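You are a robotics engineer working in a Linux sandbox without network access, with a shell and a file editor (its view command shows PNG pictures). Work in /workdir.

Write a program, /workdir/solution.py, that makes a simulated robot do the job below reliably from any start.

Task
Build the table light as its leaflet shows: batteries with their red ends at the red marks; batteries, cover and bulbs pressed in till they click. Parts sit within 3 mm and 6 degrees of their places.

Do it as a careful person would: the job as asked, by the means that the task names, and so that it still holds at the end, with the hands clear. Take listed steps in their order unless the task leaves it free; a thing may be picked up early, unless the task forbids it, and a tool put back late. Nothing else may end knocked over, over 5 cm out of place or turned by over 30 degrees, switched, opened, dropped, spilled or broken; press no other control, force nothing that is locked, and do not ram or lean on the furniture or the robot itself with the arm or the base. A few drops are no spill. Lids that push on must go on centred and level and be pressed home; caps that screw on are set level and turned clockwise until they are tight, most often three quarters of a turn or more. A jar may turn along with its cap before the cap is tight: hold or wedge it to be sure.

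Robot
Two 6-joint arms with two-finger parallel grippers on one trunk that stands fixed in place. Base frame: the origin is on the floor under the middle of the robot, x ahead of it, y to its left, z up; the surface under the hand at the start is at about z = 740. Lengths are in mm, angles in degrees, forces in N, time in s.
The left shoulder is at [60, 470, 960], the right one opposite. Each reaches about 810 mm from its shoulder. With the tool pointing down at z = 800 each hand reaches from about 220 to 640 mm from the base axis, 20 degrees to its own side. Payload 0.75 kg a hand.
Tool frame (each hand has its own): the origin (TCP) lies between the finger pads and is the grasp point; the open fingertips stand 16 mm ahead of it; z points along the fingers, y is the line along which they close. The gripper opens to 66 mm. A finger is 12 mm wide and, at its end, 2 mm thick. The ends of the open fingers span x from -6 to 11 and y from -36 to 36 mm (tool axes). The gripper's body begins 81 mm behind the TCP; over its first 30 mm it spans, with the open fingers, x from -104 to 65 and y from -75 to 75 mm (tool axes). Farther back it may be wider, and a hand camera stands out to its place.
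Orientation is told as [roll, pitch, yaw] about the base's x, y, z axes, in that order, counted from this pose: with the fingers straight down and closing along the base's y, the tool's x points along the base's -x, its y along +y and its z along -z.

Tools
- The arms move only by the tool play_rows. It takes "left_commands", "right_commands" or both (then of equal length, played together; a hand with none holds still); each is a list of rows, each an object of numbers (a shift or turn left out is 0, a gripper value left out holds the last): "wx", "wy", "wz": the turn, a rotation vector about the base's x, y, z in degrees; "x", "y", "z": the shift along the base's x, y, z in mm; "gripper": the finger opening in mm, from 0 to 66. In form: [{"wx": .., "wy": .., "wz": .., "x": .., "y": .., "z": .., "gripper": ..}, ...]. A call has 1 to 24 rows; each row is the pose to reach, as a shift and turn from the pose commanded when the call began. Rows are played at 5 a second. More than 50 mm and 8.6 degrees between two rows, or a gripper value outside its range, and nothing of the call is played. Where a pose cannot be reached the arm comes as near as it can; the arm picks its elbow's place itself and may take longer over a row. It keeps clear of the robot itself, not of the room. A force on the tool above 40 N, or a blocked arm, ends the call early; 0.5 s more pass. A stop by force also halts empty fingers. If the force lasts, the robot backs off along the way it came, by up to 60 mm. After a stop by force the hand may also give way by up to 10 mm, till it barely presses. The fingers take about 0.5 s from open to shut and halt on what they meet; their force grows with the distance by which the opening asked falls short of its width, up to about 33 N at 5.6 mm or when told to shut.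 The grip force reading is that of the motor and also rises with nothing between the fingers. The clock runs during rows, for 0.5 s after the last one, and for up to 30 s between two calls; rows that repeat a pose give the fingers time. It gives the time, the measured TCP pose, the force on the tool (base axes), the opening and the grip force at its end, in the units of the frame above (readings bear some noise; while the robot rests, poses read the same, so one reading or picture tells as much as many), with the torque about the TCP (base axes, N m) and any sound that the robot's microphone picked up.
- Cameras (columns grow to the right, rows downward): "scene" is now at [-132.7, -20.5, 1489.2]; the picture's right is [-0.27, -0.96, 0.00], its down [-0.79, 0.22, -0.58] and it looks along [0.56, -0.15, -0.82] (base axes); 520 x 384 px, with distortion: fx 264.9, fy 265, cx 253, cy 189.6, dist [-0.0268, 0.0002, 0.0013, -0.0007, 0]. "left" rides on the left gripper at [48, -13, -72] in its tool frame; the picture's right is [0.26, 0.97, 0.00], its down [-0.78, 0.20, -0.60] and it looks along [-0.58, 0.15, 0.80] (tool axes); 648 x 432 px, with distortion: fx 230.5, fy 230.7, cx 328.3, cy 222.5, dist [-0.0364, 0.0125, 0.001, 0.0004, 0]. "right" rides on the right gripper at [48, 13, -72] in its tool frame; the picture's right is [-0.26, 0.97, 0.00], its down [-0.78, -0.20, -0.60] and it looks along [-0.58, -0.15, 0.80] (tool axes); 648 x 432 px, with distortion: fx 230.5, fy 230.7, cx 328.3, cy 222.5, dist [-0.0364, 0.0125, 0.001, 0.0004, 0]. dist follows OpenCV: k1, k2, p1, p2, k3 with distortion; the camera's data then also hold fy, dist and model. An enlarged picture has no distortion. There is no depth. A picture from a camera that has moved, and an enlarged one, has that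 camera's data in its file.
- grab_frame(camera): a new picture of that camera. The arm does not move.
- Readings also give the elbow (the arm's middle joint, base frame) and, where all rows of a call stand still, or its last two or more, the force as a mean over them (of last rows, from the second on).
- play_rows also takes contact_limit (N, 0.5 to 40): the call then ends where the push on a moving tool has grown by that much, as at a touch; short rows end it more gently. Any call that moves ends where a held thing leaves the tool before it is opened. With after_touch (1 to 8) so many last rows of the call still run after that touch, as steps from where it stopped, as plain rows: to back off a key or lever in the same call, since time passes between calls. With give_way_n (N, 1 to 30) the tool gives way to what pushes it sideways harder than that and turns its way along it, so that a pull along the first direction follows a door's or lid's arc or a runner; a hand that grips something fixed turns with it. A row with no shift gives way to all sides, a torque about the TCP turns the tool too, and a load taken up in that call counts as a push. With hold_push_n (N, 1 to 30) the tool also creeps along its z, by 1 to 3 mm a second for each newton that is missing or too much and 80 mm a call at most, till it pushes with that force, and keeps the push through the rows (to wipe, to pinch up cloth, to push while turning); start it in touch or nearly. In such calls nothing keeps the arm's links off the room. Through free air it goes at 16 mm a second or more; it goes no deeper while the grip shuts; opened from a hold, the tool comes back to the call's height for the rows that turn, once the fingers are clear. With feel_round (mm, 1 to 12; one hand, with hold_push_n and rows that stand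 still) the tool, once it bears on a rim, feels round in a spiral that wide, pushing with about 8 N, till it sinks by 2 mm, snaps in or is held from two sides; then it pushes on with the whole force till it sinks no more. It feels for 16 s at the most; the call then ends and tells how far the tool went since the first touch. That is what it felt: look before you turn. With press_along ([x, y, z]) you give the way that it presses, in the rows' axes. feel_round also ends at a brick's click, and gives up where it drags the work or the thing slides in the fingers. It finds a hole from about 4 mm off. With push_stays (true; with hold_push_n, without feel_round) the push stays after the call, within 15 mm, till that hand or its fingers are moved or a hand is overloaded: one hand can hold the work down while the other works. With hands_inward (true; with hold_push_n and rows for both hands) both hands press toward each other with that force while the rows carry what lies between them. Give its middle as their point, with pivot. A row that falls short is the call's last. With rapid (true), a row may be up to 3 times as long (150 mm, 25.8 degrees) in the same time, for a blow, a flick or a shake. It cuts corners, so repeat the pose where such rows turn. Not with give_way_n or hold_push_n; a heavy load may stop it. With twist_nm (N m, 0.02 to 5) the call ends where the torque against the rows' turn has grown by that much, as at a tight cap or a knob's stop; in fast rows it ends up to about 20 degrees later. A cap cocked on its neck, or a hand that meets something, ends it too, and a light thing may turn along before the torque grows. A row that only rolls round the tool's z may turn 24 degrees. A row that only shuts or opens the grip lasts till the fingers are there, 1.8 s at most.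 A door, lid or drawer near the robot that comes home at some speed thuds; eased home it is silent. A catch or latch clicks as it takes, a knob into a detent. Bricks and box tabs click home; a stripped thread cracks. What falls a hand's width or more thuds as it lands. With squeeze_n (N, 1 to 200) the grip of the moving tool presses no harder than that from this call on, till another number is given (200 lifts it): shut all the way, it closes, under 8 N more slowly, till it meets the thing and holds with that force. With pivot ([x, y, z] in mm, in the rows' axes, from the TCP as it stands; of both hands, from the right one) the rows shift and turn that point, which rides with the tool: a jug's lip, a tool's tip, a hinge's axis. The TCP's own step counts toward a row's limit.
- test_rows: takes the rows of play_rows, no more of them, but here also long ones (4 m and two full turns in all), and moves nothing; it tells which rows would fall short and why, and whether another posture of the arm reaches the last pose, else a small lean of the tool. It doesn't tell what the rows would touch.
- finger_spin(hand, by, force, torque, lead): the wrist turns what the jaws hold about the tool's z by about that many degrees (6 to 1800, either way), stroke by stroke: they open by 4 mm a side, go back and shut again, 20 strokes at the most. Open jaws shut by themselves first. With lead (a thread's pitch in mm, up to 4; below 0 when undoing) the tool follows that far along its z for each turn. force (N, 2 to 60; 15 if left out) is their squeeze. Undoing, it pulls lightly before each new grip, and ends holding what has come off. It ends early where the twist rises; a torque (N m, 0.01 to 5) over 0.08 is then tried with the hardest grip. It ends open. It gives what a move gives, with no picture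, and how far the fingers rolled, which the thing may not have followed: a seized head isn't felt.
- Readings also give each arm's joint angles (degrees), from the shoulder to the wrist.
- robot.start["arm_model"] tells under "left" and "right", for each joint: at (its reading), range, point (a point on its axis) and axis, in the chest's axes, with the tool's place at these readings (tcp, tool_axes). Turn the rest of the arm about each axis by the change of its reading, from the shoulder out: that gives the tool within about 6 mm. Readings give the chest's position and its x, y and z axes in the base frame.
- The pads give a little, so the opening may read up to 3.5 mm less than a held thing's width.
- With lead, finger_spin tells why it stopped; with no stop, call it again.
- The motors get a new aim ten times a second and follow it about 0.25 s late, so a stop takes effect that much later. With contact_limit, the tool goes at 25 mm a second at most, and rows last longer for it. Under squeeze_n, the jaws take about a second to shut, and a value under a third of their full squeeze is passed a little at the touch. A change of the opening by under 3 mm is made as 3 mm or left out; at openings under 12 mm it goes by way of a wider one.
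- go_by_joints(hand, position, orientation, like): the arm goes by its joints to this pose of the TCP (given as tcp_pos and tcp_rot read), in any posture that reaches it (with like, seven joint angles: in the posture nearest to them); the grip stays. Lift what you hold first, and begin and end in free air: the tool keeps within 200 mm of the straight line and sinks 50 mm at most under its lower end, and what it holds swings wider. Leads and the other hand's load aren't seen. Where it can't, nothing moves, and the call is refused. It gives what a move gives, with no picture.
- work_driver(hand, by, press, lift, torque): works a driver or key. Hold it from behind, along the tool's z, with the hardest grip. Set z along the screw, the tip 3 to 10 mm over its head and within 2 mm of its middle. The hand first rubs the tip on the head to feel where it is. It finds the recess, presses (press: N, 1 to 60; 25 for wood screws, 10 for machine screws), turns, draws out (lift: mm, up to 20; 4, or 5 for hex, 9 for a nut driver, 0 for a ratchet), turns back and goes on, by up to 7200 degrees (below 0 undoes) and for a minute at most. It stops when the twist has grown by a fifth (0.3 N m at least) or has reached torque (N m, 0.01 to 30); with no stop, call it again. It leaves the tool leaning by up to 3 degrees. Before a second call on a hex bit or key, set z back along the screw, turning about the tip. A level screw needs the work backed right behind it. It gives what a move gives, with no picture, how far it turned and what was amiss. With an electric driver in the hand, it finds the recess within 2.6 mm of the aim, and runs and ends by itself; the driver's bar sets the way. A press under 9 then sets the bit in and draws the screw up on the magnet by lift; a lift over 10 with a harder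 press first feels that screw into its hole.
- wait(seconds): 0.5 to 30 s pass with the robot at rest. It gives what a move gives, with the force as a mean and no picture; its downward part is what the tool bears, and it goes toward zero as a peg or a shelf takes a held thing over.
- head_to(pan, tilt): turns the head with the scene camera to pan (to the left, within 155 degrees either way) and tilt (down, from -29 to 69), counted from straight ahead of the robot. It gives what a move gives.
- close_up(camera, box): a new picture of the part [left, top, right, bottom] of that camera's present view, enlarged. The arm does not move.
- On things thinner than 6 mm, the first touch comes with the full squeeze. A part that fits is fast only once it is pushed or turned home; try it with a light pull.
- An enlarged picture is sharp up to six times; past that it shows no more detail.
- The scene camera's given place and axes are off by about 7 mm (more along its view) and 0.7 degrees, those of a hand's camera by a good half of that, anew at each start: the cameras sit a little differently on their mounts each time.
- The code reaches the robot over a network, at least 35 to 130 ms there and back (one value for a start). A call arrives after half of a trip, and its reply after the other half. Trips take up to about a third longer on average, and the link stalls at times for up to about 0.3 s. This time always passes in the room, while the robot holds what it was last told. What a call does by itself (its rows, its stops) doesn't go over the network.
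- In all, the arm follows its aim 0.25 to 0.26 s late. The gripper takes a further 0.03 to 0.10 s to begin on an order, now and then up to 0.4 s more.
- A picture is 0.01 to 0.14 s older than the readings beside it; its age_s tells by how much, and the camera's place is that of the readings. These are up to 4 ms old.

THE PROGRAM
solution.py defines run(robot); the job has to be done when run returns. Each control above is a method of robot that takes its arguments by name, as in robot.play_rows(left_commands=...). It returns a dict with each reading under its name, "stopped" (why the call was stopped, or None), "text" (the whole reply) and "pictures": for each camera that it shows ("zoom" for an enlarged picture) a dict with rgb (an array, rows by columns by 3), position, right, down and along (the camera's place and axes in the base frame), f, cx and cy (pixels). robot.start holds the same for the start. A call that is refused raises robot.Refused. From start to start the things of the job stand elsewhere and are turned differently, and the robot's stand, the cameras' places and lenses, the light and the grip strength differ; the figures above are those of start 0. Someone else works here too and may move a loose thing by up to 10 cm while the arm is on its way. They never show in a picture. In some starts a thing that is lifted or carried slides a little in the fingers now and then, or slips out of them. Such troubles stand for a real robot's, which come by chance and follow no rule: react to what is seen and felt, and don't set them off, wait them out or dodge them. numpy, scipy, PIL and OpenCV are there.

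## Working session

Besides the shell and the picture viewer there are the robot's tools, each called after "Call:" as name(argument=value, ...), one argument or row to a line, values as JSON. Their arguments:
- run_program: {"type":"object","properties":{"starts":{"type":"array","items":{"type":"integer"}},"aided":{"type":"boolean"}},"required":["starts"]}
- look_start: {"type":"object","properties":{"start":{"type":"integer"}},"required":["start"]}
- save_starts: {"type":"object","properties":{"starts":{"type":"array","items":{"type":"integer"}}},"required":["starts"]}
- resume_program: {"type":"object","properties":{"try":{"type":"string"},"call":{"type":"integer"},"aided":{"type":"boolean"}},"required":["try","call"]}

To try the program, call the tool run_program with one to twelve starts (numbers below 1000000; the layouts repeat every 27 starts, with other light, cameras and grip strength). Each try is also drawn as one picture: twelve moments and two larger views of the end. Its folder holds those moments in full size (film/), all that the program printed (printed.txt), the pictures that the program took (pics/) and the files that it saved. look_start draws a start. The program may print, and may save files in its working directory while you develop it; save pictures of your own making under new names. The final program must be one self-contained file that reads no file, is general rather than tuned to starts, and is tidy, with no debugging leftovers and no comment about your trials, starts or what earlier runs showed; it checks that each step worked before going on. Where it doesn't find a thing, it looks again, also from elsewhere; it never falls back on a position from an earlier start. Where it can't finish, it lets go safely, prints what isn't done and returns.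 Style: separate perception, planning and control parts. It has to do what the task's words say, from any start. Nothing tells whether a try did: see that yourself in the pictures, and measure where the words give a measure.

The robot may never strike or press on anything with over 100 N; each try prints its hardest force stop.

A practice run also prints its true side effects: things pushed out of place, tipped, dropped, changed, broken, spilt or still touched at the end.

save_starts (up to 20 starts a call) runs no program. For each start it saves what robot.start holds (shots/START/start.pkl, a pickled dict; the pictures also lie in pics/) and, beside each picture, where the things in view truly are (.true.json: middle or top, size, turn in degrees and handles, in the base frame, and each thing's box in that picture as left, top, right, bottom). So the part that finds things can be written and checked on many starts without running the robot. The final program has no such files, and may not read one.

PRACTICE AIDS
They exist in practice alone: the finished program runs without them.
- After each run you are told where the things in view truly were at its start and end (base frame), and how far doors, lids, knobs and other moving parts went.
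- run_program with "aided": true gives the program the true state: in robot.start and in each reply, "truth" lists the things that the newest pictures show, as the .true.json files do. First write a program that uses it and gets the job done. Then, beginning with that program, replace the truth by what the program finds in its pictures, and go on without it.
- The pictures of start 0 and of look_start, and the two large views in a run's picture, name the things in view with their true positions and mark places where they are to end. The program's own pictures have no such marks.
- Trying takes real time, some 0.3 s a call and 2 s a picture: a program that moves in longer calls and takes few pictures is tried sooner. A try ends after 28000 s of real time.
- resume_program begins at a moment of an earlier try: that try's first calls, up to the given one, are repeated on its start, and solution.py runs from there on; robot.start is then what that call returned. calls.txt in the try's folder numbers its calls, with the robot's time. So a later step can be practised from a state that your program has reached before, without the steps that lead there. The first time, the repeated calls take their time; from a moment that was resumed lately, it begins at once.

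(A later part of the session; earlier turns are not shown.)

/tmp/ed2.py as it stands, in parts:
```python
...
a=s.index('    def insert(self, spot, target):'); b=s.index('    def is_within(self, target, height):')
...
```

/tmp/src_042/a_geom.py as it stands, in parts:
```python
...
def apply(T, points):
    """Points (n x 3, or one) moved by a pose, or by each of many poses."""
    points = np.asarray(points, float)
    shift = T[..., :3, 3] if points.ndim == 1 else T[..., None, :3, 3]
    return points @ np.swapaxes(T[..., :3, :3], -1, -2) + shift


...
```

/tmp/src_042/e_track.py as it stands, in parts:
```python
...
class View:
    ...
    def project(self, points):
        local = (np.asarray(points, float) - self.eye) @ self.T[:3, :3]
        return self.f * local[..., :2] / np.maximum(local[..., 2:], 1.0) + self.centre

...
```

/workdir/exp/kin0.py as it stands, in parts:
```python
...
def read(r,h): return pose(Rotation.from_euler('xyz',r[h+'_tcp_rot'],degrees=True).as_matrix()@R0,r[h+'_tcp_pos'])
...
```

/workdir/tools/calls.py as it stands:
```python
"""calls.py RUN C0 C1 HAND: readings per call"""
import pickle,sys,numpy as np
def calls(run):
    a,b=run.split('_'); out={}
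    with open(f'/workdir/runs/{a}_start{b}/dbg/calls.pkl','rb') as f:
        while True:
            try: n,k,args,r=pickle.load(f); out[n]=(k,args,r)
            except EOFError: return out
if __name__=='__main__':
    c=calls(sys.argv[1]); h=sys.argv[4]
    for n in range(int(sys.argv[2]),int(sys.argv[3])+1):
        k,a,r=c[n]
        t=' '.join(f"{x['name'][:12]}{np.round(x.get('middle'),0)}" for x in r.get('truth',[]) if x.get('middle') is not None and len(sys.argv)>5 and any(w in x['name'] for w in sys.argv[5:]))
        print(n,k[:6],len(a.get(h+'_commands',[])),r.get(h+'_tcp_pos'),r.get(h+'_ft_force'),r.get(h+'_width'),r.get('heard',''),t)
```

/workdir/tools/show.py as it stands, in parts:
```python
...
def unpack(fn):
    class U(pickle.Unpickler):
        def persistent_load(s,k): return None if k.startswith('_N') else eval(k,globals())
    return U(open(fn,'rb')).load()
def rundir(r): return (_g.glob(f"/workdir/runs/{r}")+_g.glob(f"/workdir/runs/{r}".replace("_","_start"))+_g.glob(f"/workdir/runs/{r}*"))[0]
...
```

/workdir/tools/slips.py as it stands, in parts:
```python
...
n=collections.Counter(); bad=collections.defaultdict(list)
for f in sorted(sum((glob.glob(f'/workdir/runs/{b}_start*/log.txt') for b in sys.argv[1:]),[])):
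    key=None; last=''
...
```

View /workdir/v/a.png

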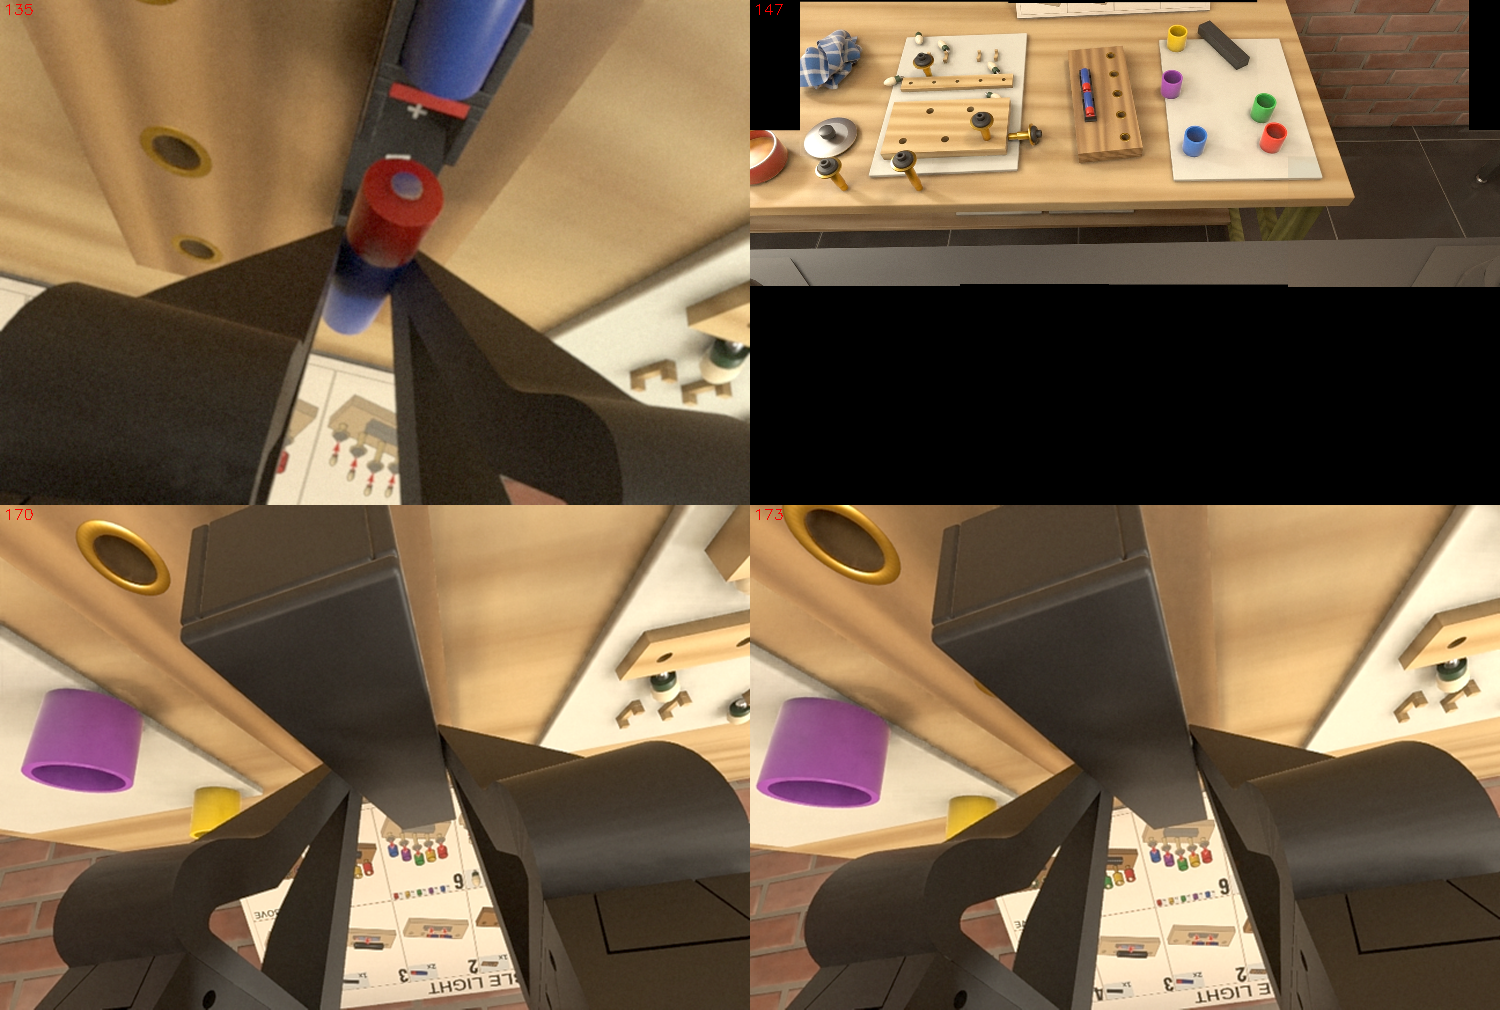

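```bash
cd /workdir; cat > tools/covers.py <<'E'
"""covers.py BATCH...: battery click heights and the cover's pushes"""
import sys,glob,re
for b in sys.argv[1:]:
  for f in sorted(glob.glob(f'/workdir/runs/{b}_start*/log.txt')):
    part=None; out=[]; seq=[]
    for l in open(f):
        m=re.search(r'MOVE part=(\S+)',l)
        if m:
            part=m.group(1)
            if part=='stem': break
        m=re.search(r' (enter|press|top) N=(\S+) (?:miss|off)=\[([^\]]*)\].*click=(\d)',l)
        if m and part in('battery','cover'):
            v=m.group(3).split()
            if part=='battery' and m.group(4)=='1': out.append(f"{m.group(1)[0]}{float(m.group(2)):.0f}:{v[2]}")
            if part=='cover' and m.group(1)!='enter' or part=='cover' and m.group(4)=='1': seq.append(f"{m.group(1)[0]}{float(m.group(2)):.0f}:{v[2]}"+'*'*int(m.group(4)))
    print(f.split('/')[-2].replace('start',''),' '.join(out),'|',' '.join(seq)[:110])
E
python3 tools/covers.py 035 036 037 043
cat > /tmp/z.py <<'E'
__name__='m'; exec(open('/workdir/tools/show.py').read())
import glob
ims=[]
for r,n in (('043_219',147),):
    d=unpack(glob.glob(f'{rundir(r)}/dbg/{n:04d}_*.pkl')[0]); v=d['view']; T=d['things'][0].T
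    c=v.project(apply(T,np.array([[0,-27,40.]])))[0].astype(int)
    im=v.rgb[c[1]-110:c[1]+110,c[0]-80:c[0]+80]
    ims.append(cv2.resize(np.ascontiguousarray(im),None,fx=4,fy=4,interpolation=cv2.INTER_CUBIC))
cv2.imwrite('/workdir/v/a.png',np.hstack(ims)[...,::-1])
E
python3 /tmp/z.py
```

```text
035_104 p14:1.4 p14:1.2 | p6:1.2 p14:0.8*
035_112 p7:1.5 p7:1.7 | p7:1.8 p15:0.9*
035_73 p10:0.0 p10:0.1 | p5:2.5 p10:2.4 p15:-0.8*
035_75 p18:0.4 p12:-0.1 | p5:1.6 p11:0.2*
035_76 p6:1.1 t20:-5.5 | p6:1.6 p14:0.6*
035_78 p15:-0.8 p7:0.4 | p7:3.6 p15:3.4 p22:3.5 t8:0.4 t20:0.3 t29:0.3 p7:1.7 p15:0.6*
035_79 p7:-0.9 p7:0.6 | p7:1.5 p15:0.5*
035_81 t20:-6.1 p7:1.4 | p7:3.9 p15:3.8 p22:3.7 t8:-1.0 t20:-1.0 t29:-1.0 p7:1.7 p15:1.3 p22:0.5*
035_83 p7:-0.3 p7:0.7 | p7:3.9 p15:2.8*
035_91 t20:-1.4 p7:0.9 | p7:1.6 p15:0.3*
035_97 p6:1.3 p14:0.0 | p6:1.2 p14:0.1*
035_99 e7:2.0 p14:0.9 | p6:1.0 p14:0.1*
036_102 p14:0.5 p14:-0.8 | p6:8.1 p14:8.0 p21:8.0 t8:-2.6 t20:-2.7 t29:-2.6 p6:1.2 p14:0.2*
036_103 p7:1.1 p7:2.0 | p7:0.7 p15:0.6 p22:-0.5*
036_105 p15:-0.6 p15:-0.8 | p7:1.1 p15:-0.7*
036_106 p5:1.8 p15:0.4 | p5:2.0 p10:0.4*
036_108 p7:2.5 p7:1.3 | p7:4.6 p15:4.6 p22:4.4 t8:-0.6 t20:-0.7 t29:-0.7 p7:1.1 p15:0.4*
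036_109 p5:3.1 p5:0.8 | p5:3.9 p11:1.4 p16:1.3 t8:0.2 t20:-1.1*
036_110 p14:-1.3 p13:-1.1 | p6:1.3 p13:0.1*
036_113 p15:1.2 p7:1.3 | p7:1.6 p15:-0.1*
036_114 p15:0.0 p7:1.4 | p7:2.3 p15:2.0 p22:0.7*
036_115 p6:0.7 p13:-0.7 | p6:1.3 p13:0.2*
036_121 p7:1.9 p15:0.4 | p7:1.2 p15:-0.0*
036_126 p15:-0.9 | 
037_116 p7:1.9 p15:-0.3 | p7:3.1 p15:0.0 p22:-0.6*
037_117 p11:0.8 p11:-1.1 | p5:2.6 p11:2.6 p16:2.3 t8:-1.3 t20:-2.4*
037_118 p11:0.2 p11:0.9 | p5:1.6 p11:0.6*
037_119 p15:-0.8 p15:0.6 | p7:2.9 p15:-0.4*
037_120 p7:0.7 t20:-7.6 | p7:1.3 p15:0.5*
037_122 p15:0.3 p15:0.7 | p7:3.5 p15:3.5 p22:3.5 t8:-1.3 t20:-1.5 t29:-1.5 p7:1.4 p15:0.5*
037_123 p6:0.4 | p6:1.2 p13:0.9 p20:0.9 t8:-0.7 t20:-0.8 t29:-0.9 p6:2.2 p13:2.1 p19:2.0 t8:0.3 t20:-1.1*
037_124 p6:1.5 p13:0.7 | p6:1.7 p13:0.5*
037_125 p7:0.3 p15:-0.4 | p7:0.9 p15:-0.2*
037_127 p22:-1.7 p7:-0.2 | p7:0.8 p15:-0.3*
037_128 p7:2.8 p7:1.8 | p7:2.4 p15:1.0*
037_130 p15:0.7 p15:0.2 | p7:1.3 p15:-0.1*
043_200 p15:0.6 p15:-1.2 | p5:3.0 p11:1.6 p16:0.5*
043_210 p13:1.4 p18:-0.5 | 
043_212 p15:0.3 p15:-0.9 | p6:2.1 p15:-0.9*
043_213 p14:0.4 p6:2.1 | p6:0.4 p15:-0.6*
043_214 p15:-0.5 p15:-0.1 | p7:1.0 p15:0.5*
043_215 p13:0.1 p14:-0.5 | p6:2.7 p13:1.9 p20:1.6 t8:-0.2 t20:-1.4*
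043_216 p12:0.3 p5:2.0 | p5:1.0 p12:0.3 p17:-0.5*
043_217 p15:-1.2 p15:-1.1 | p7:1.8 p15:0.6*
043_218 p12:-0.6 p12:-0.8 | p5:1.1 p12:0.4 p18:-0.3*
043_219 p12:-0.5 p5:2.7 | p5:3.3 p12:2.3 p18:2.3 t8:1.5 t20:0.9 t29:0.8 p5:2.4 p12:2.0 p18:1.9 t8:0.3 t20:0.1 t29:-0.1 p5:2.8 p12:2.7 p1
043_220 p15:0.2 p7:0.6 | p7:1.8 p15:0.4*
043_221 p15:1.4 e7:3.0 | p7:0.8 p15:-0.2*
```

View /workdir/v/a.png

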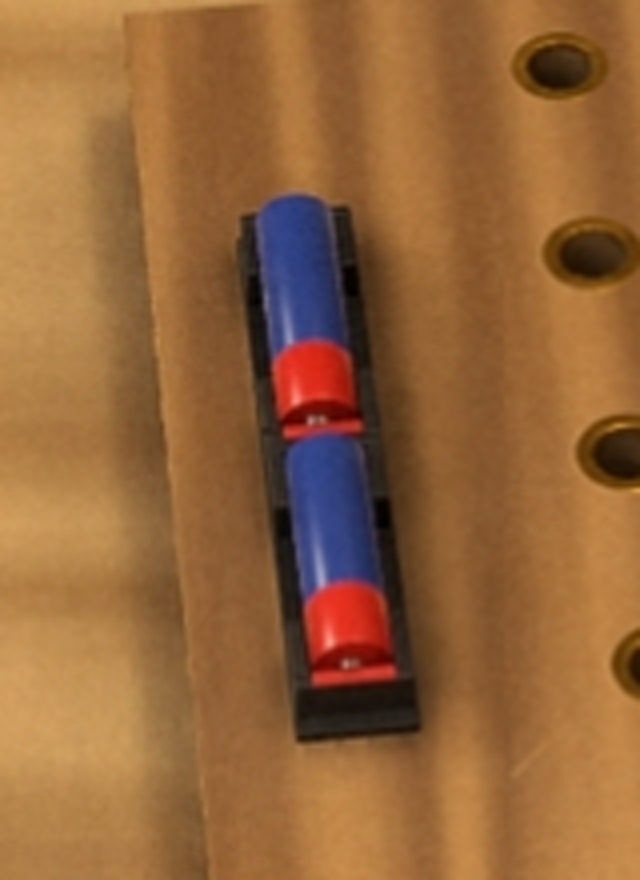

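```bash
cd /workdir; grep -n "MOVE part=cover" runs/043_start210/log.txt | head -3; awk '/MOVE part=cover/{p=1} p' runs/043_start210/log.txt | grep -v " tour \| close " | cut -c1-190 | head -60; python3 - <<'E'
exec(open('/workdir/tools/calls.py').read().split("if __name__")[0])
c=calls('043_210')
last=None
for n in sorted(c):
    t=c[n][2].get('truth')
    if t:
        s=[(x['name'][:7],x['centre'],x.get('tilt'),x.get('yaw'),x.get('foot_top_z')) for x in t if any(w in x['name'] for w in('cover',))]
        if s and s!=last: print(n,s); last=s
E
```

```text
76:187 c186 256s MOVE part=cover at=[331 -282 753] arm=right cost=3.51 to=[460 -14.0 770] seat=True
84:204 c208 276s MOVE part=cover at=[331 -284 756] arm=right cost=1.05 to=[460 -14.0 770] seat=True
127:306 c304 392s MOVE part=cover at=[460 -458 753] arm=right cost=0.72 to=[460 -14.0 770] seat=True
187 c186 256s MOVE part=cover at=[331 -282 753] arm=right cost=3.51 to=[460 -14.0 770] seat=True
190 c188 261s loose share=0.76 n=174 like=1.00
191 c188 261s inspect d=[1.4 -1.5 1.9 0.3 12.8 -0.0] over=0.00 grip=[0.0 9.0 0.0] w=29.00 open=41.00 cost=2.94
201 c195 269s grip miss=[2.2 -0.1 3.9 -0.5 -0.5 -0.5] width=40.00 f=[3.8 0.7 13.8] ff=0.10
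202 c197 272s TROUBLE why=the fingers met something on the way down
203 c208 276s base share=0.82 place=[432.3 -13.8 89.1]
204 c208 276s MOVE part=cover at=[331 -284 756] arm=right cost=1.05 to=[460 -14.0 770] seat=True
207 c210 280s loose share=0.48 n=174 like=1.00
208 c210 280s inspect d=[5.1 -2.5 5.6 4.0 -3.7 -1.3] over=0.00 grip=[0.0 -18.0 0.0] w=29.00 open=41.00 cost=0.92
218 c218 289s grip miss=[0.0 0.4 2.1 0.0 -0.1 -0.2] width=31.00 f=[1.8 -0.5 8.3] ff=28.60
219 c219 291s TROUBLE why=cover: it slipped out of the fingers
220 c230 295s base share=0.83 place=[432.3 -13.8 89.1]
221 c231 299s heard what=thud, thud, thud
225 c232 299s search missing={'cover': 1} doubtful=stem[587. 334.]0.52 bulb[496. 291.]0.53
232 c236 302s search missing={'cover': 1} doubtful=stem[587. 334.]0.52 bulb[496. 291.]0.53
233 c247 306s base share=0.82 place=[432.3 -13.8 89.1]
258 c264 331s search missing={'cover': 1}
265 c268 351s search missing={'cover': 1}
272 c272 356s search missing={'cover': 1}
279 c276 361s search missing={'cover': 1}
280 c287 368s base share=0.82 place=[432.3 -13.8 89.1]
305 c304 392s search missing={} doubtful=red sh[ 602. -285.]0.54 bulb[350. 362.]0.55
306 c304 392s MOVE part=cover at=[460 -458 753] arm=right cost=0.72 to=[460 -14.0 770] seat=True
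309 c306 414s loose share=0.71 n=154 like=1.00
310 c306 414s inspect d=[3.0 -1.0 1.7 6.7 3.7 -1.6] over=-1.48 grip=[0.0 18.0 0.0] w=29.00 open=41.00 cost=0.76
326 c323 432s grip miss=[4.0 1.3 1.4 -0.1 0.4 -0.0] width=0.00 f=[-2.1 0.6 1.7] ff=17.60
327 c325 436s TROUBLE why=the grip missed
331 c327 437s loose share=0.63 n=174 like=1.00
332 c338 440s base share=0.82 place=[432.3 -13.8 89.1]
333 c338 440s MOVE part=cover at=[459 -468 755] arm=right cost=0.93 to=[460 -14.0 770] seat=True
336 c340 444s loose share=0.32 n=154 like=1.00
339 c342 445s loose share=0.42 n=154 like=1.00
340 c342 445s TROUBLE why=cover: not found where it was
341 c353 448s base share=0.83 place=[432.3 -13.8 89.1]
345 c355 451s search missing={'cover': 1} doubtful=red sh[ 602. -285.]0.54 bulb[350. 362.]0.55
355 c361 457s search missing={'cover': 1} doubtful=red sh[ 602. -285.]0.54 bulb[350. 362.]0.55
356 c372 461s base share=0.83 place=[432.3 -13.8 89.1]
381 c389 484s search missing={'cover': 1}
391 c395 510s search missing={'cover': 1}
401 c401 517s search missing={'cover': 1}
411 c407 525s search missing={'cover': 1}
412 c418 529s base share=0.83 place=[432.3 -13.8 89.1]
437 c435 550s search missing={'cover': 1}
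450 c443 578s search missing={'cover': 1}
463 c451 588s search missing={'cover': 1}
476 c459 598s search missing={'cover': 1}
477 c470 603s base share=0.83 place=[432.3 -13.8 89.1]
502 c487 624s search missing={'cover': 1}
515 c495 650s search missing={'cover': 1}
528 c503 661s search missing={'cover': 1}
541 c511 672s search missing={'cover': 1}
542 c511 672s TROUBLE why=UPSET no way is found to bring a cover to its place
543 c522 678s base share=0.83 place=[432.3 -13.8 89.1]
568 c539 699s search missing={'cover': 1} doubtful=stem[321. 258.]0.54 stem[585. 331.]0.50 red sh[ 602. -285.]0.54
581 c547 730s search missing={'cover': 1} doubtful=stem[321. 258.]0.54 stem[585. 331.]0.50 red sh[ 602. -285.]0.54
594 c555 740s search missing={'cover': 1} doubtful=stem[321. 258.]0.54 stem[585. 331.]0.50 red sh[ 602. -285.]0.54
607 c563 750s search missing={'cover': 1} doubtful=stem[321. 258.]0.54 stem[585. 331.]0.50 red sh[ 602. -285.]0.54
608 c574 755s base share=0.82 place=[432.3 -13.8 89.1]
633 c591 776s search missing={'cover': 1} doubtful=stem[321. 258.]0.54
646 c599 805s search missing={'cover': 1} doubtful=stem[321. 258.]0.54
```

```bash
cd /workdir; grep -n "STOP" runs/043_start200/log.txt | cut -c1-250; n=$(grep -n "STOP" runs/043_start200/log.txt | head -1 | cut -d: -f1); sed -n "$((n-25)),$((n))p" runs/043_start200/log.txt | cut -c1-190; cat runs/043_start200/printed.txt | tail
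```

```text
400:809 c679 885s STOP why=stopped in row 2 (left hand): the force on the tool passed its limit at 47 N (the readings are from after the stop); the commanded pose is now the measured one text=time: 884.6
767 c642 837s seated off=[0.1 -2.2 8.5 -1.2 -0.3 -0.0] home=False f=[-2.8 2.2 1.8] slid=0.00 lowest=8.04
769 c644 839s held share=0.79 n=90 d=[-0.1 -0.0 0.2 -0.0 0.0 0.1] w=13.60
770 c644 839s guide share=0.90 n=113 d=[-0.3 0.3 -0.2 -0.0 -0.3 -0.0]
772 c646 841s held share=0.86 n=76 d=[-0.4 0.1 0.5 -0.2 -2.2 0.1] w=13.60
773 c646 841s guide share=0.93 n=141 d=[-0.5 0.3 -0.5 0.0 -0.2 -0.0]
777 c650 845s close k=3 off=[-0.5 -0.0 -1.3]
778 c650 845s lined miss=[-0.5 -0.0 8.7 0.2 0.2 -0.4] f=[1.7 -1.8 -0.2] q=[35.2 40.3 84.7 75.4 56.7 -114.9]
780 c652 847s enter N=3.00 miss=[-1.8 1.2 7.3 0.7 0.2 -0.8] f=[-4.2 3.7 1.1] click=0
781 c653 849s enter N=7.00 miss=[-2.2 1.9 2.4 1.0 0.3 -0.9] f=[-0.6 -0.2 2.3] click=0
782 c654 850s press N=4.58 miss=[-0.4 1.5 2.4 0.8 0.0 -0.6] f=[0.5 -0.1 1.5] click=0 w=13.60
783 c655 851s press N=10.30 miss=[-0.6 0.9 1.7 0.7 0.1 -0.5] f=[-1.3 0.5 7.5] click=0 w=13.60
784 c656 853s press N=15.11 miss=[-0.7 0.8 1.6 0.6 0.2 -0.5] f=[-0.2 1.0 11.8] click=0 w=13.60
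786 c658 854s held share=0.90 n=62 d=[-0.1 -0.0 0.1 0.2 -0.3 -0.1] w=13.60
787 c658 854s guide share=0.89 n=138 d=[-0.9 -0.2 -0.3 0.0 -0.9 -0.0]
788 c658 854s seated off=[-0.5 0.7 1.8 0.3 1.2 0.0] home=True f=[1.8 -1.7 0.9] slid=0.00 lowest=1.75
790 c661 857s loose share=0.87 n=108 like=0.92
791 c661 857s topfrom d=[1.6 1.3 0.3] point=[10.6 0.0 10.0] turn=[-7.7 2.1 0.0] z=[-0.2 -0.9 -0.4]
794 c664 861s close k=2 off=[-0.7 -0.1 0.2]
795 c665 862s top N=8.00 off=[-1.6 -0.1 -2.2] f=[-2.5 1.1 13.0] click=0 w=5.20
796 c666 864s heard what=snap
797 c666 864s top N=20.00 off=[-1.7 -0.4 -3.4] f=[-1.4 0.6 22.5] click=1 w=5.60
798 c671 871s MOVE part=bulb at=[303 428 755] arm=left cost=5.22 to=[342 398 773] seat=False
801 c673 877s loose share=0.92 n=122 like=0.85
802 c673 877s inspect d=[-2.4 1.5 -0.0 0.1 -0.8 -1.0] over=0.67 grip=[69.3 -69.3 -69.3] w=39.10 open=51.10 cost=5.41
807 c677 882s close k=2 off=[0.7 0.6 -0.8]
809 c679 885s STOP why=stopped in row 2 (left hand): the force on the tool passed its limit at 47 N (the readings are from after the stop); the commanded pose is now the measured one text=ti
bulb: no click here, so it is tried elsewhere
bulb: no click here, so it is tried elsewhere
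bulb: no click here, so it is tried elsewhere
bulb: no click here, so it is tried elsewhere
bulb: no click here, so it is tried elsewhere
the left arm stopped: stopped in row 2 (left hand): the force on the tool passed its limit at 47 N (the readings are from after the stop); the commanded pose is now the measured one
The light is built.
```

```bash
cd /workdir; sed -n 400,420p runs/043_start200/log.txt | cut -c1-190; python3 tools/calls.py 043_200 674 682 left; cat src/m_control.py; W=500 python3 tools/show.py 043_210 190 207 309 331
```

```text
809 c679 885s STOP why=stopped in row 2 (left hand): the force on the tool passed its limit at 47 N (the readings are from after the stop); the commanded pose is now the measured one text=ti
left_tcp_pos: [301.2, 442.6, 775.8]
left_tcp_rot: [-6.6, 37.8, 89.9]
left_ft_force: [-3.2, -3.2, 11.2]
left_wrist_torque: [1.86, 0.1, 0.31]
left_width: 51.1
left_finger_force: 0.0
left_joint angles: [-23.3, 19.8, 0.0, 144.7, 60.7, 43.9, 13.5]
left_elbow: [205.0, 533.1, 1221.9]
right_tcp_pos: [202.3, -639.9, 1087.4]
right_tcp_rot: [0.1, -0.7, -50.6]
right_ft_force: [0.8, -0.2, 0.1]
right_wrist_torque: [0.0, 0.03, 0.0]
right_width: 43.0
right_finger_force: 0.0
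right_joint angles: [-50.2, -26.2, 0.0, 110.2, 0.1, 95.3, 0.4]
right_elbow: [9.0, -409.0, 1255.1]
left joints allow a turn about the tool's z of: [180.0, -160.0]
chest position: [-0.1, -0.2, 960.0]
chest axes: [[1.0, 0.0, 0.0002], [0.0, 1.0, 0.0003], [-0.0002, -0.0003, 1.0]]
head pan, tilt: [0.1, 52.1]
674 play_r 4 [297.1, 443.8, 806.8] [-2.6, -2.1, 0.9] 51.1  
675 play_r 3 [290.9, 440.5, 789.8] [0.7, 1.2, 2.4] 51.1  
676 play_r 3 [296.4, 441.3, 784.0] [-3.0, 0.4, 3.0] 51.1  
677 play_r 2 [295.5, 441.6, 780.0] [-2.7, -1.4, 1.2] 51.1  
678 play_r 3 [301.0, 442.8, 775.3] [-10.4, -2.8, 35.7] 51.1  
679 play_r 2 [301.2, 442.6, 775.8] [-3.2, -3.2, 11.2] 51.1  
680 play_r 6 [309.5, 444.1, 888.1] [-1.0, -1.0, -4.2] 51.1  
681 go_by_ 0 [306.5, 443.2, 890.5] [1.7, 0.3, -2.6] 51.1  
682 play_r 5 [304.5, 503.3, 945.5] [0.1, -1.1, -3.4] 66.1  


# ======================================================================================
# Control, part 1: moving a soft arm
# ======================================================================================

# A joint rests short of its aim, by LAG_UP after it went up and by LAG_DOWN after it went down.
LAG_UP = np.array([0.25, -0.35, -0.05, 0.25, 0.2, 0.4])
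LAG_DOWN = np.array([-0.3, -1.6, -1.2, -0.2, -0.2, -0.35])
STIFFNESS = np.array([3.5, 3.8, 4.5, 1.0, 2.2, 0.5])  # N m for a degree
PLAY = LAG_UP - LAG_DOWN
AIM_JITTER = 0.3  # mm by which the motors' aim is off anew with each shift
RANDOM = np.random.default_rng(0)


class Trouble(Exception):
    """A step did not go as planned."""


def insist(action):
    """Does something that one stop must not leave undone."""
    try:
        action()
    except Trouble:
        action()


class Backlash:
    """Many guesses at how far each joint's aim may lead or trail it before the joint moves."""

    def __init__(self, lag, slack, count=400):
        scatter = RANDOM.normal(size=(3, count, 6))
        self.width = PLAY * np.exp(0.25 * scatter[0])
        self.lead = lag + self.width * np.clip((1 - slack) / 2 + 0.2 * scatter[1], 0, 1) + 0.06 * scatter[2]

    def follows(self, lag, count=None):
        """How far the joints move, by each of so many guesses, when their aim is lag ahead."""
        return lag - np.clip(lag, self.lead[:count] - self.width[:count], self.lead[:count])

    def learn(self, lag, moved, jitter):
        """Keeps the guesses that explain how the joints moved."""
        self.lead += 0.02 * RANDOM.standard_t(3, size=self.lead.shape)
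        self.width *= np.exp(0.02 * RANDOM.normal(size=self.lead.shape))
        errors = self.follows(lag + jitter * RANDOM.normal(size=(8, *self.lead.shape))) - moved
        for j, weight in enumerate(((1 + (errors / 0.07) ** 2) ** -3).sum(axis=0).T):
            kept = RANDOM.choice(len(weight), len(weight), p=weight / weight.sum())
            self.lead[:, j], self.width[:, j] = self.lead[kept, j], self.width[kept, j]


class Arm:
    """One arm: what it reads, what it is told, and where that truly puts the tool."""

    def __init__(self, robot, hand, calibration):
        self.robot, self.hand, self.calibration = robot, hand, calibration
        self.take(robot.start)
        self.lens = robot.start["pictures"][hand]
        self.said_mount = inv(forward(hand, self.q)) @ said_pose(self.lens)
        self.aim, self.slack, self.opening = self.q.copy(), np.zeros(6), FULL_OPENING
        self.clicked, self.load, self.backlash = False, None, None
        self.misses, self.astray = [], False  # tool poses at which work failed; whether the aim is in doubt

    def take(self, reply):
        self.reply, self.q = reply, read_posture(reply, self.hand)
        self.width, self.squeeze = reply[self.hand + "_width"], reply[self.hand + "_finger_force"]
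        self.force = np.array(reply[self.hand + "_ft_force"], float)

    @property
    def offsets(self):
        return self.calibration.offsets(self.hand)

    @property
    def mount(self):
        return self.said_mount @ self.calibration.mount_error(self.hand)

    @property
    def tool(self):
        return self.tool_at(self.q)

    def tool_at(self, q):
        return forward(self.hand, q + self.offsets)

    def posture_for(self, T):
        return inverse(self.hand, T) - self.offsets

    def view_from(self, T):
        """A stand-in for the view that the open hand's camera would have with the tool at T."""
        return View(self.lens["rgb"], 1.1 * self.lens["f"], (self.lens["cx"], self.lens["cy"]), T @ self.mount,
                    finger_blinds(self.mount, FULL_OPENING))

    def reset_to(self, q):
        """Goes to a posture by the robot's own way, which leaves no doubt about the aim."""
        T = forward(self.hand, q)
        turn = Rotation.from_matrix(T[:3, :3] @ TOOL_DOWN).as_euler("xyz", degrees=True)
        before = self.q
        self.call("go_by_joints", hand=self.hand, position=T[:3, 3].tolist(), orientation=turn.tolist(),
                  like=np.insert(q, 2, 0.0).tolist())
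        self.aim, self.slack, self.astray = np.array(q, float), np.clip(self.q - before, -1, 1), False

    def call(self, control, **arguments):
        """Has the robot move. Raises Trouble if it refuses, is stopped or falls short."""
        try:
            self.take(getattr(self.robot, control)(**arguments))
        except self.robot.Refused as refusal:
            raise Trouble(f"the {self.hand} arm refused: {refusal}") from None
        heard = str(self.reply.get("heard"))
        self.clicked = "snap" in heard or "click" in heard or self.clicked and "pop" not in heard
        note('heard', what=self.reply['heard']) if 'heard' in self.reply else None  #D
        fault = self.reply["stopped"] or next((key for key in self.reply if "out of reach" in key), None)
        if fault:
            self.aim, self.slack, self.astray = self.q.copy(), np.zeros(6), True
            raise Trouble(f"the {self.hand} arm stopped: {fault}")

    def play(self, aims, opening=None, **options):
        """Plays one row for each aim."""
        self.opening = self.opening if opening is None else float(np.clip(opening, 0, FULL_OPENING))
        for first in range(0, len(aims), 24):
            part, origin = aims[first:first + 24], forward(self.hand, self.aim)
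            rows = [dict(zip(("x", "y", "z", "wx", "wy", "wz"), twist_between(origin, T).tolist()))
                    for T in forward(self.hand, np.array(part))]
            if opening is not None:
                rows = [dict(row, gripper=self.opening) for row in rows]
            self.call("play_rows", **{self.hand + "_commands": rows}, **options)
            for aim in part:
                self.slack = np.clip(self.slack + 2 * (aim - self.aim) / PLAY, -1, 1)
                self.aim = np.array(aim)

    def follow(self, postures, opening=None, speed=44.0, rest=0):
        """Moves through the postures at up to speed mm a row, aiming ahead by the joints' lag."""
        slack, aims, at = self.slack, [], self.q
        for goal in postures:
            for q in in_steps(self.hand, [at, goal], speed, 7.0 * speed / 44)[1:]:
                slack = np.clip(slack + 3 * (q - at) / PLAY, -1, 1)
                aims.append(q + LAG_DOWN + (slack + 1) / 2 * PLAY)
                at = q
            aims.append(aims[-1])
        aims = in_steps(self.hand, [self.aim, *aims[:-1]], *((140, 24) if speed > 50 else (49, 8.4)))[1:]
        self.play([*aims, *[aims[-1]] * rest], opening, **({"rapid": True} if speed > 50 else {}))

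    @property
    def sag(self):
        """How far the aim is off the joints in free air, apart from their play."""
        return self.aim - self.q - self.slack * PLAY / 2

    def glide(self, T, step=10.0, sag=None, **options):
        """Moves the tool straight to T, at step mm a row, aiming as far off as the joints now sag."""
        twist, sag = twist_between(self.tool, T), self.sag if sag is None else sag
        count = int(max(np.linalg.norm(twist[:3]) / step, np.linalg.norm(twist[3:]) / 5)) + 1
        slack, at, aims = self.slack, self.q, []
        for k in range(1, count + 1):
            q = self.posture_for(twist_pose(twist * k / count, self.tool[:3, 3]) @ self.tool)
            slack = np.clip(slack + (q - at) / 0.08, -1, 1)
            aims.append(q + sag + slack * PLAY / 2)
            at = q
        self.play([*in_steps(self.hand, [self.aim, *aims], 49, 8.4)[1:], aims[-1]], **options)
        self.backlash = Backlash(self.aim - self.q, self.slack)

    def creep(self, point, goal):
        """Shifts the aim once, so that a point of the tool is likely to come nearest to the goal.
        A shift without a turn is what the arm makes most surely."""
        origin, centre = forward(self.hand, self.aim), apply(self.tool, point)
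        moves = jacobian(self.hand, self.q + self.offsets, centre)[:3]
        turns = np.linalg.inv(jacobian(self.hand, self.aim, origin[:3, 3]))[:, :3]
        jitter = AIM_JITTER * RANDOM.normal(size=(24, 3)) @ turns.T
        miss = shift = goal - centre
        for scatter in (5, 2, 0.6, 0.2):
            shifts = np.vstack([shift, shift + scatter * RANDOM.normal(size=(150, 3))])
            lag = (self.aim - self.q + shifts @ turns.T)[:, None]
            made = self.backlash.follows(lag + jitter, len(jitter))
            onward = self.backlash.follows(lag - made - 3 * turns[:, 2], len(jitter))
            cost = (miss - made @ moves.T) ** 2 @ (1, 1, 0.12) + (onward @ moves.T + 3 * UP) ** 2 @ (0.3, 0.3, 0.02)
            shift = shifts[(cost.mean(axis=1) + 0.0005 * (shifts ** 2).sum(axis=1)).argmin()]
        count, before = int(np.linalg.norm(shift) / 8) + 1, self.q
        self.play([inverse(self.hand, shifted(origin, shift * k / count)) for k in [*range(1, count + 1), count]])
        self.backlash.learn(self.aim - before, self.q - before, AIM_JITTER * np.linalg.norm(turns, axis=1))
        note('~creep', hand=self.hand, miss=miss, shift=shift, left=goal - apply(self.tool, point), dq=self.q - before, lag=self.aim - self.q)  #D

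    def close_in(self, point, goal, tolerance, up=UP):
        """Lowers a point of the tool to the goal in ever smaller steps, till it is within the
        tolerance of it sideways or is held up. Gives how far it stays above."""
        free, over = self.force @ up, np.inf
        for k in range(9):
            off, before = apply(self.tool, point) - goal, over
            over, aside = off @ up, np.linalg.norm(np.cross(off, up))
            held_up = self.force @ up - free > (6 if k > 1 else 11) and before - over < 1.5
            if over < 1.3 and aside < tolerance * (1 + k / 8) or held_up or k > 5 and over > 4:
                break
            self.creep(point, goal + max(0.45 * over - 1, over - 12, 0) * up)
        note('close', k=k, off=apply(self.tool, point) - goal)  #D
        return (apply(self.tool, point) - goal) @ up

    def come_down(self, point, goal, tolerance, up=UP):
        """Closes in on the goal, and then overcomes what friction still keeps the tool above it.
        Gives how far it stays above."""
        free = self.force @ up
        over = self.close_in(point, goal, tolerance, up)
        for _ in range(3):
            if 2 < over < 8 and self.force @ up - free < 5:
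                self.play([self.lowered(self.aim, over)] * 2)
                over = (apply(self.tool, point) - goal) @ up
        return over

    def lowered(self, aim, by):
        return aim + self.posture_for(shifted(self.tool, -by * UP)) - self.q

    def press(self, aim, point, newtons, stir=0.0):
        """Presses straight down at a point of the tool, from the aim at which it just touches.
        The aim then goes round in a spiral, up to stir mm wide."""
        J = jacobian(self.hand, self.q + self.offsets, apply(self.tool, point))
        aims = list(np.linspace(self.aim, aim - newtons * np.degrees(J[2]) / 1000 / STIFFNESS, 4)[1:])
        widths = stir * np.array([0.4, 0.5, 0.6, 0.7, 0.8, 0.9, 1, 1, 1, 1, 1, 1, 0.5, 0] if stir else [0])
        shifts = widths[:, None] * about(2, 60 * np.arange(len(widths)))[:, 0]
        self.play(aims + list(inverse(self.hand, shifted(forward(self.hand, aims[-1]), shifts))))

    def relax(self, sag):
        """Takes the load off the tool and leaves it where it is."""
        insist(lambda: self.play(np.linspace(self.aim, self.q + sag, 4)[1:]))
        self.slack = np.zeros(6)

    def set_opening(self, opening, **options):
        insist(lambda: self.play([self.aim] * 3, opening, **options))
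```

View /workdir/v/a.png

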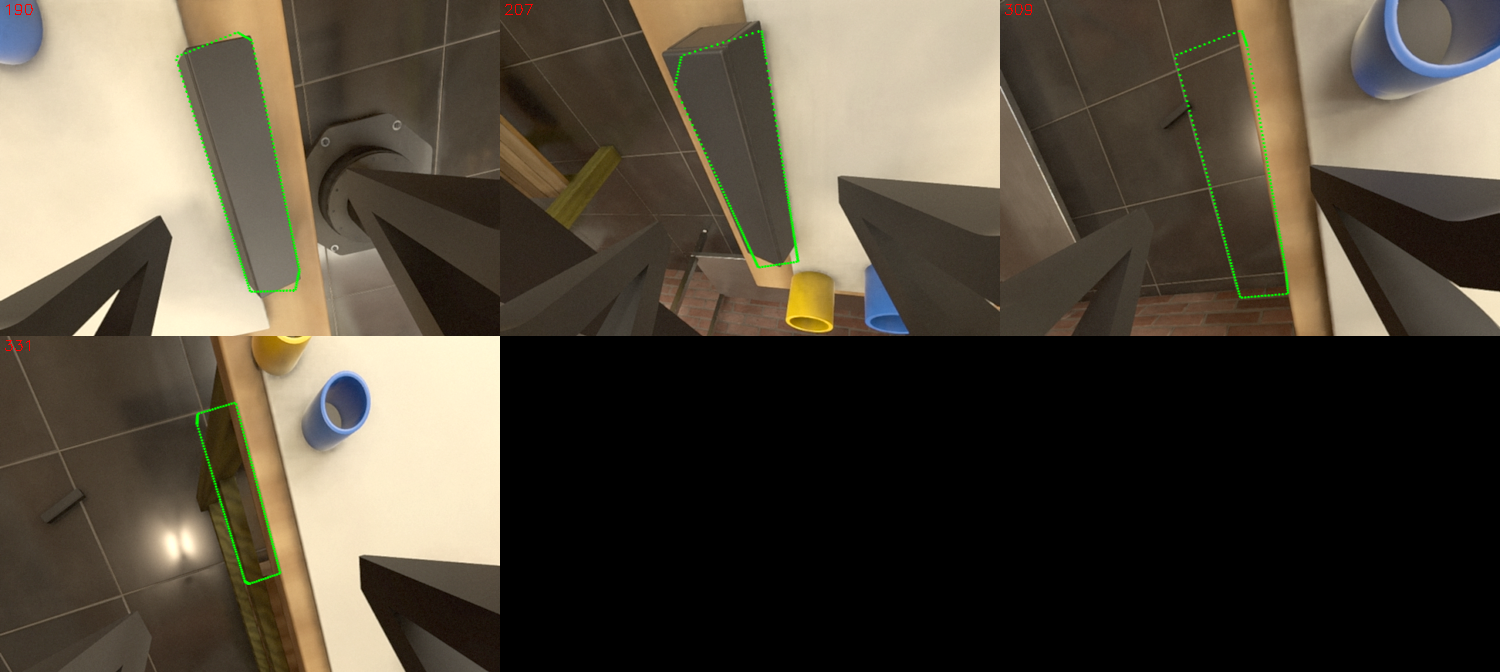

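```bash
cd /workdir; sed -n 150,330p src/i_find.py; cat tools/show.py
```

```text
def directions(count):
    """So many directions, spread evenly; the first is straight up."""
    z, turn = np.linspace(1, -1, count), 2.39996 * np.arange(count)
    return np.c_[np.sqrt(1 - z * z) * np.cos(turn), np.sqrt(1 - z * z) * np.sin(turn), z]


def heap(blob):
    """A stand-in for an unknown thing, as wide as its patch and narrowing upward."""
    half, height = np.array([blob.length, blob.width]) / 2, min(0.45 * blob.width, 80)
    steps = [((-k * half[0], k * half[0]), (-k * half[1], k * half[1]), (0, h * height))
             for k, h in ((0.8, 0.35), (0.6, 1.0))]
    return Thing("clutter", Blocks([], plain=steps), flat_pose(*blob.centre[:2], blob.yaw), berth=-6.0)


class Kind:
    """A kind of turned part: a stencil for each of its sizes; the patches that give one away, as
    (paint, least and most area, distance from the part's top); the tilts at which it comes to
    rest; and the likeness that it usually has."""

    def __init__(self, name, shapes, paints, clues, rests, usual, hollow=0.0):
        self.name, self.clues, self.rests, self.usual = name, clues, np.array(rests, float), usual
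        self.stencils = [Stencil(shape, paints, hollow) for shape in shapes]

    def rested(self, axes):
        """The axes, tipped to the nearest tilt at which the part rests."""
        tilt = np.radians(self.rests[np.abs(angle_between(axes, UP)[:, None] - self.rests).argmin(axis=1)])
        return np.c_[unit(axes[:, :2]) * np.sin(tilt)[:, None], np.cos(tilt)]


KINDS = {kind.name: kind for kind in [
    Kind("battery", [BATTERY], ["blue", "red"], [("red", 50, 330, 7), ("blue", 120, 800, 32)], [90], 0.85),
    Kind("bulb", [BULB], [None, "collar", "glass"], [("collar", 25, 220, 26), ("glass", 90, 420, 12)],
         [0, 86], 0.75),
    Kind("stem", STEMS.values(), ["yellow"] * 3 + ["black"] * 2,
         [("black", 150, 1200, 9), ("yellow", 300, 2400, 35)], [0, 72, 79], 0.65),
    *[Kind(colour + " shade", [shape], [colour], [(colour, 400, 3200, 20)], [0, 90], 0.8, hollow=17.0)
      for colour, shape in SHADES.items()]]}


def refit(part, views, others, doubt):
    """The best fit of a part's edges, begun where it is believed to be or with it at rest there."""
    axis = KINDS[part.name].rested(part.T[None, :3, 2])[0]
    at_rest = twist_pose(np.r_[0, 0, 0, turn_between(part.T[:3, 2], axis)], part.centre) @ part.T
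    return max((align(part, views, others, doubt, 4.0, start) for start in (at_rest, part.T)),
               key=lambda fit: fit.share)


class Search:
    """Looks for loose parts in a set of views."""

    def __init__(self, bench, views):
        self.bench, self.chance = bench, np.random.default_rng(0)
        scenery = (bench.tray, bench.base, bench.leaflet)
        self.paintings = [Painting(view, *bench.swatches(), scenery) for view in views]
        for painting in self.paintings:
            painting.blank(bench.base, bench.base.shape.solids[1:])
            for part in bench.parts:
                painting.blank(part)

    def find(self, kind, wanted):
        """Adds up to so many parts of the kind to the bench."""
        found, doubtful = [], []
        for painting, pixel, below_top in self._clues(kind):
            if len(found) == wanted:
                break
            groups = [self.paintings]
            if self.bench.outskirts and self.bench.is_far_out(painting.view.at_height(pixel, TABLE_Z)):
                groups.append([painting])  # the views agree less out there
            parts = [self._best_at(kind, painting.view, pixel, below_top, group) for group in groups]
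            part = max(filter(None, parts), key=lambda part: part.credit, default=None)
            if part is not None and self.bench.has_room_for(part):
                (found if part.credit > SURE else doubtful).append(part)
                if part.credit > SURE:
                    self._keep(part)
        for part in sorted(doubtful, key=lambda part: -part.credit):
            if len(found) < wanted and part.credit > LIKELY and self.bench.has_room_for(part):
                found.append(self._keep(part))

    def find_cover(self):
        """Adds the cover to the bench, if it shows."""
        views, fits = [painting.view for painting in self.paintings], []
        for painting in self.paintings:
            for blob in blobs(painting.view, tidy_mask(painting.share("black", "collar") > 0.5, 7, 7), TABLE_Z + 20):
                if 95 < blob.length < 170 and 22 < blob.width < 70 and not any(fit.share > 0.75 for fit in fits):
                    cover = Thing("cover", COVER, flat_pose(*blob.centre[:2], blob.yaw, self.bench.floor(blob.centre)))
                    fits.append(align(cover, views, self.bench.sight_blockers(), spread(8, 8, 4, 3, 3, 6), 9.0))
        fit = max(fits, key=lambda fit: fit.share * min(fit.count, 100), default=None)
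        if fit and fit.share >= 0.5:
            self._keep(Thing("cover", COVER, fit.T))

    def find_clutter(self):
        """Adds a heap for each big thing on the bench that the first view shows and the kit lacks."""
        painting, bench = self.paintings[0], self.bench
        foreign = (painting.share("mat", "black", "red", "green", "purple", "blue") > 0.5).astype(np.uint8)
        for thing in (bench.tray, bench.mat):
            outline = painting.view.project(apply(thing.T, thing.shape.solids[0].corners * [1.02, 1.03, 1]))
            cv2.fillConvexPoly(foreign, cv2.convexHull(outline.astype(np.int32)), 0)
        x, y = bench.tray.centre[:2]
        zone = [(x + dx, side, TABLE_Z) for dx in (-150, 230) for side in (bench.mat.centre[1], y + 410)]
        cv2.fillConvexPoly(foreign, cv2.convexHull(
            painting.view.project(apply(bench.leaflet.T, bench.leaflet.corners)).astype(np.int32)), 0)
        foreign &= cv2.fillConvexPoly(0 * foreign, cv2.convexHull(painting.view.project(zone).astype(np.int32)), 1)
        for blob in blobs(painting.view, tidy_mask(foreign, 9, 21), TABLE_Z + 15):
            if blob.area > 3800:
                bench.clutter.append(heap(blob))

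    def _keep(self, part):
        for painting in self.paintings:
            painting.blank(part)
        self.bench.parts.append(part)
        return part

    def _clues(self, kind):
        for paint, least, most, below_top in kind.clues:
            for painting in self.paintings:
                view = painting.view
                for blob in blobs(view, tidy_mask(painting.share(paint) > 0.5, 5, 3), TABLE_Z + 20):
                    area = cv2.contourArea(blob.outline.astype(np.float32)) / view.scale(blob.centre) ** 2
                    u, v = blob.outline.astype(int).T
                    if least < area < most and np.mean(painting.codes[v, u] == UNSEEN) < 0.6:
                        yield painting, blob.pixel, below_top

    def _afloat(self, shape, tops, axes):
        """How far the part would be above what is under it, and above the table."""
        z, r = np.array([spot for profile, _ in shape.pieces for spot in profile], float).T
        spots = tops[:, None] + (z[:, None] - shape.length) * axes[:, None]
        lowest = spots[..., 2] - r * np.sqrt(np.maximum(1 - axes[:, 2:] ** 2, 0))
        floor = np.minimum(self.bench.floor(spots), np.where(axes[:, 2:] > 0.9, TABLE_Z + MAT_TOP, np.inf))
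        return (lowest - floor).min(axis=1), lowest.min(axis=1) - TABLE_Z

    def _score(self, kind, stencil, paintings, tops, axes):
        """The likeness, lowered where the part would lean, float or lie within the table or a rack."""
        over_floor, over_table = self._afloat(stencil.shape, tops, axes)
        amiss = np.clip(over_floor - 2, 0, 20) / 40 + np.maximum(-over_table - 2, 0) / 15
        amiss += np.clip(-over_floor - 8, 0, 12) / 15
        amiss += 0.07 * np.minimum(angle_between(axes, kind.rested(axes)) / 6, 1)
        return stencil.likeness(paintings, tops - stencil.shape.length * axes, axes) / (1 + amiss)

    def _best_at(self, kind, view, pixel, below_top, paintings):
        """The part of that kind that best explains a patch at the view's pixel, with the credit that
        its colours and its edges in the paintings give it."""
        heights = np.arange(TABLE_Z + 5, TABLE_Z + 45 + kind.stencils[-1].shape.length - below_top, 6)
        anchors = np.array([view.at_height(pixel, z) for z in heights])
        paintings = [painting for painting in paintings if painting.view.shows(anchors).any()]
        ways = directions(110)[:55 + 55 * ("shade" not in kind.name)]
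        axes = np.repeat(ways, len(anchors), axis=0)
        tops = np.tile(anchors, (len(ways), 1)) + below_top * axes
        score = kind.stencils[0].likeness(paintings, tops - kind.stencils[0].shape.length * axes, axes)
        best = (score - 0.0005 * tops[:, 2]).argmax()
        if score[best] < 0.25:
            return None
        climbs = [self._climb(kind, stencil, paintings, tops[best], axes[best]) for stencil in kind.stencils]
        favour = {part: 1.0 if self.bench.needs(part.shape) else 0.8 for _, part in climbs}
        parts, least = [], 0.9 * max(score * favour[part] for score, part in climbs)
        for score, part in climbs:
            views = [painting.view for painting in paintings if painting.view.shows(part.centre).any()]
            if score > 0.3 and score * favour[part] > least and views:
                fit = refit(part, views, self.bench.sight_blockers(), spread(3, 3, 3, 7, 7, 7))
                part.T, part.credit = fit.T, min(score / kind.usual, 1) ** 1.5 * fit.share
                part.dbg=(round(score/kind.usual,2),round(fit.share,2))  #D
                parts.append(part)
        return max(parts, key=lambda part: part.credit * favour[part], default=None)

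    def _climb(self, kind, stencil, paintings, top, axis):
        """Betters a pose by trying others round it; half of them are put at rest."""
        length = stencil.shape.length
        for size in (5.0, 4.0, 3.0, 2.0, 1.3, 0.8):
            steps = size * np.vstack([np.zeros(6), self.chance.normal(size=(119, 6)) * 0.7])
            axes = unit(length * axis + steps[:, :3] - 1.5 * steps[:, 3:])
            tops = top + steps[:, :3]
            rested = kind.rested(axes[60:])
            tops[60:] += min(length, 40) / 2 * (rested - axes[60:])
            axes[60:] = rested
            tops[90:, 2] -= self._afloat(stencil.shape, tops[90:], axes[90:])[0]
            score = self._score(kind, stencil, paintings, tops, axes)
            top, axis = tops[score.argmax()], axes[score.argmax()]
        return score.max(), Thing(kind.name, stencil.shape, on_axis(top - length * axis, axis))
"""show.py RUN n1 n2 ...: overlays of noted views -> v/a.png"""
exec(open('/workdir/tools/lib.py').read())
def unpack(fn):
    class U(pickle.Unpickler):
        def persistent_load(s,k): return None if k.startswith('_N') else eval(k,globals())
    return U(open(fn,'rb')).load()
def rundir(r): return (_g.glob(f"/workdir/runs/{r}")+_g.glob(f"/workdir/runs/{r}".replace("_","_start"))+_g.glob(f"/workdir/runs/{r}*"))[0]
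def noted(r,n): return unpack(_g.glob(f'{rundir(r)}/dbg/{int(n):04d}_*.pkl')[0])
if __name__=='__main__':
    ims=[]; r=sys.argv[1]; W=int(os.environ.get('W',500))
    for n in sys.argv[2:]:
        if '_' in n: r=n; continue
        D=noted(r,n); v=D['view']; v.rgb=np.clip((v.rgb/255.)**.75*265,0,255).astype(np.uint8)
        im=draw(v,[] if os.environ.get('RAW') else [visible_edges(v,t.shape,t.T,[o for o in D['others'] if o.name!=t.name or t.name=='stem' and np.linalg.norm(o.centre-t.centre)>15]) for t in D['things']],W/v.size[0]); cv2.putText(im,n,(3,14),0,.5,(0,0,255),1); ims.append(im)
    sheet(ims,min(len(ims),max(1,1500//W)))
def stream(fn):
    with open(fn,'rb') as f:
        while True:
            try: yield pickle.load(f)
            except EOFError: return
```

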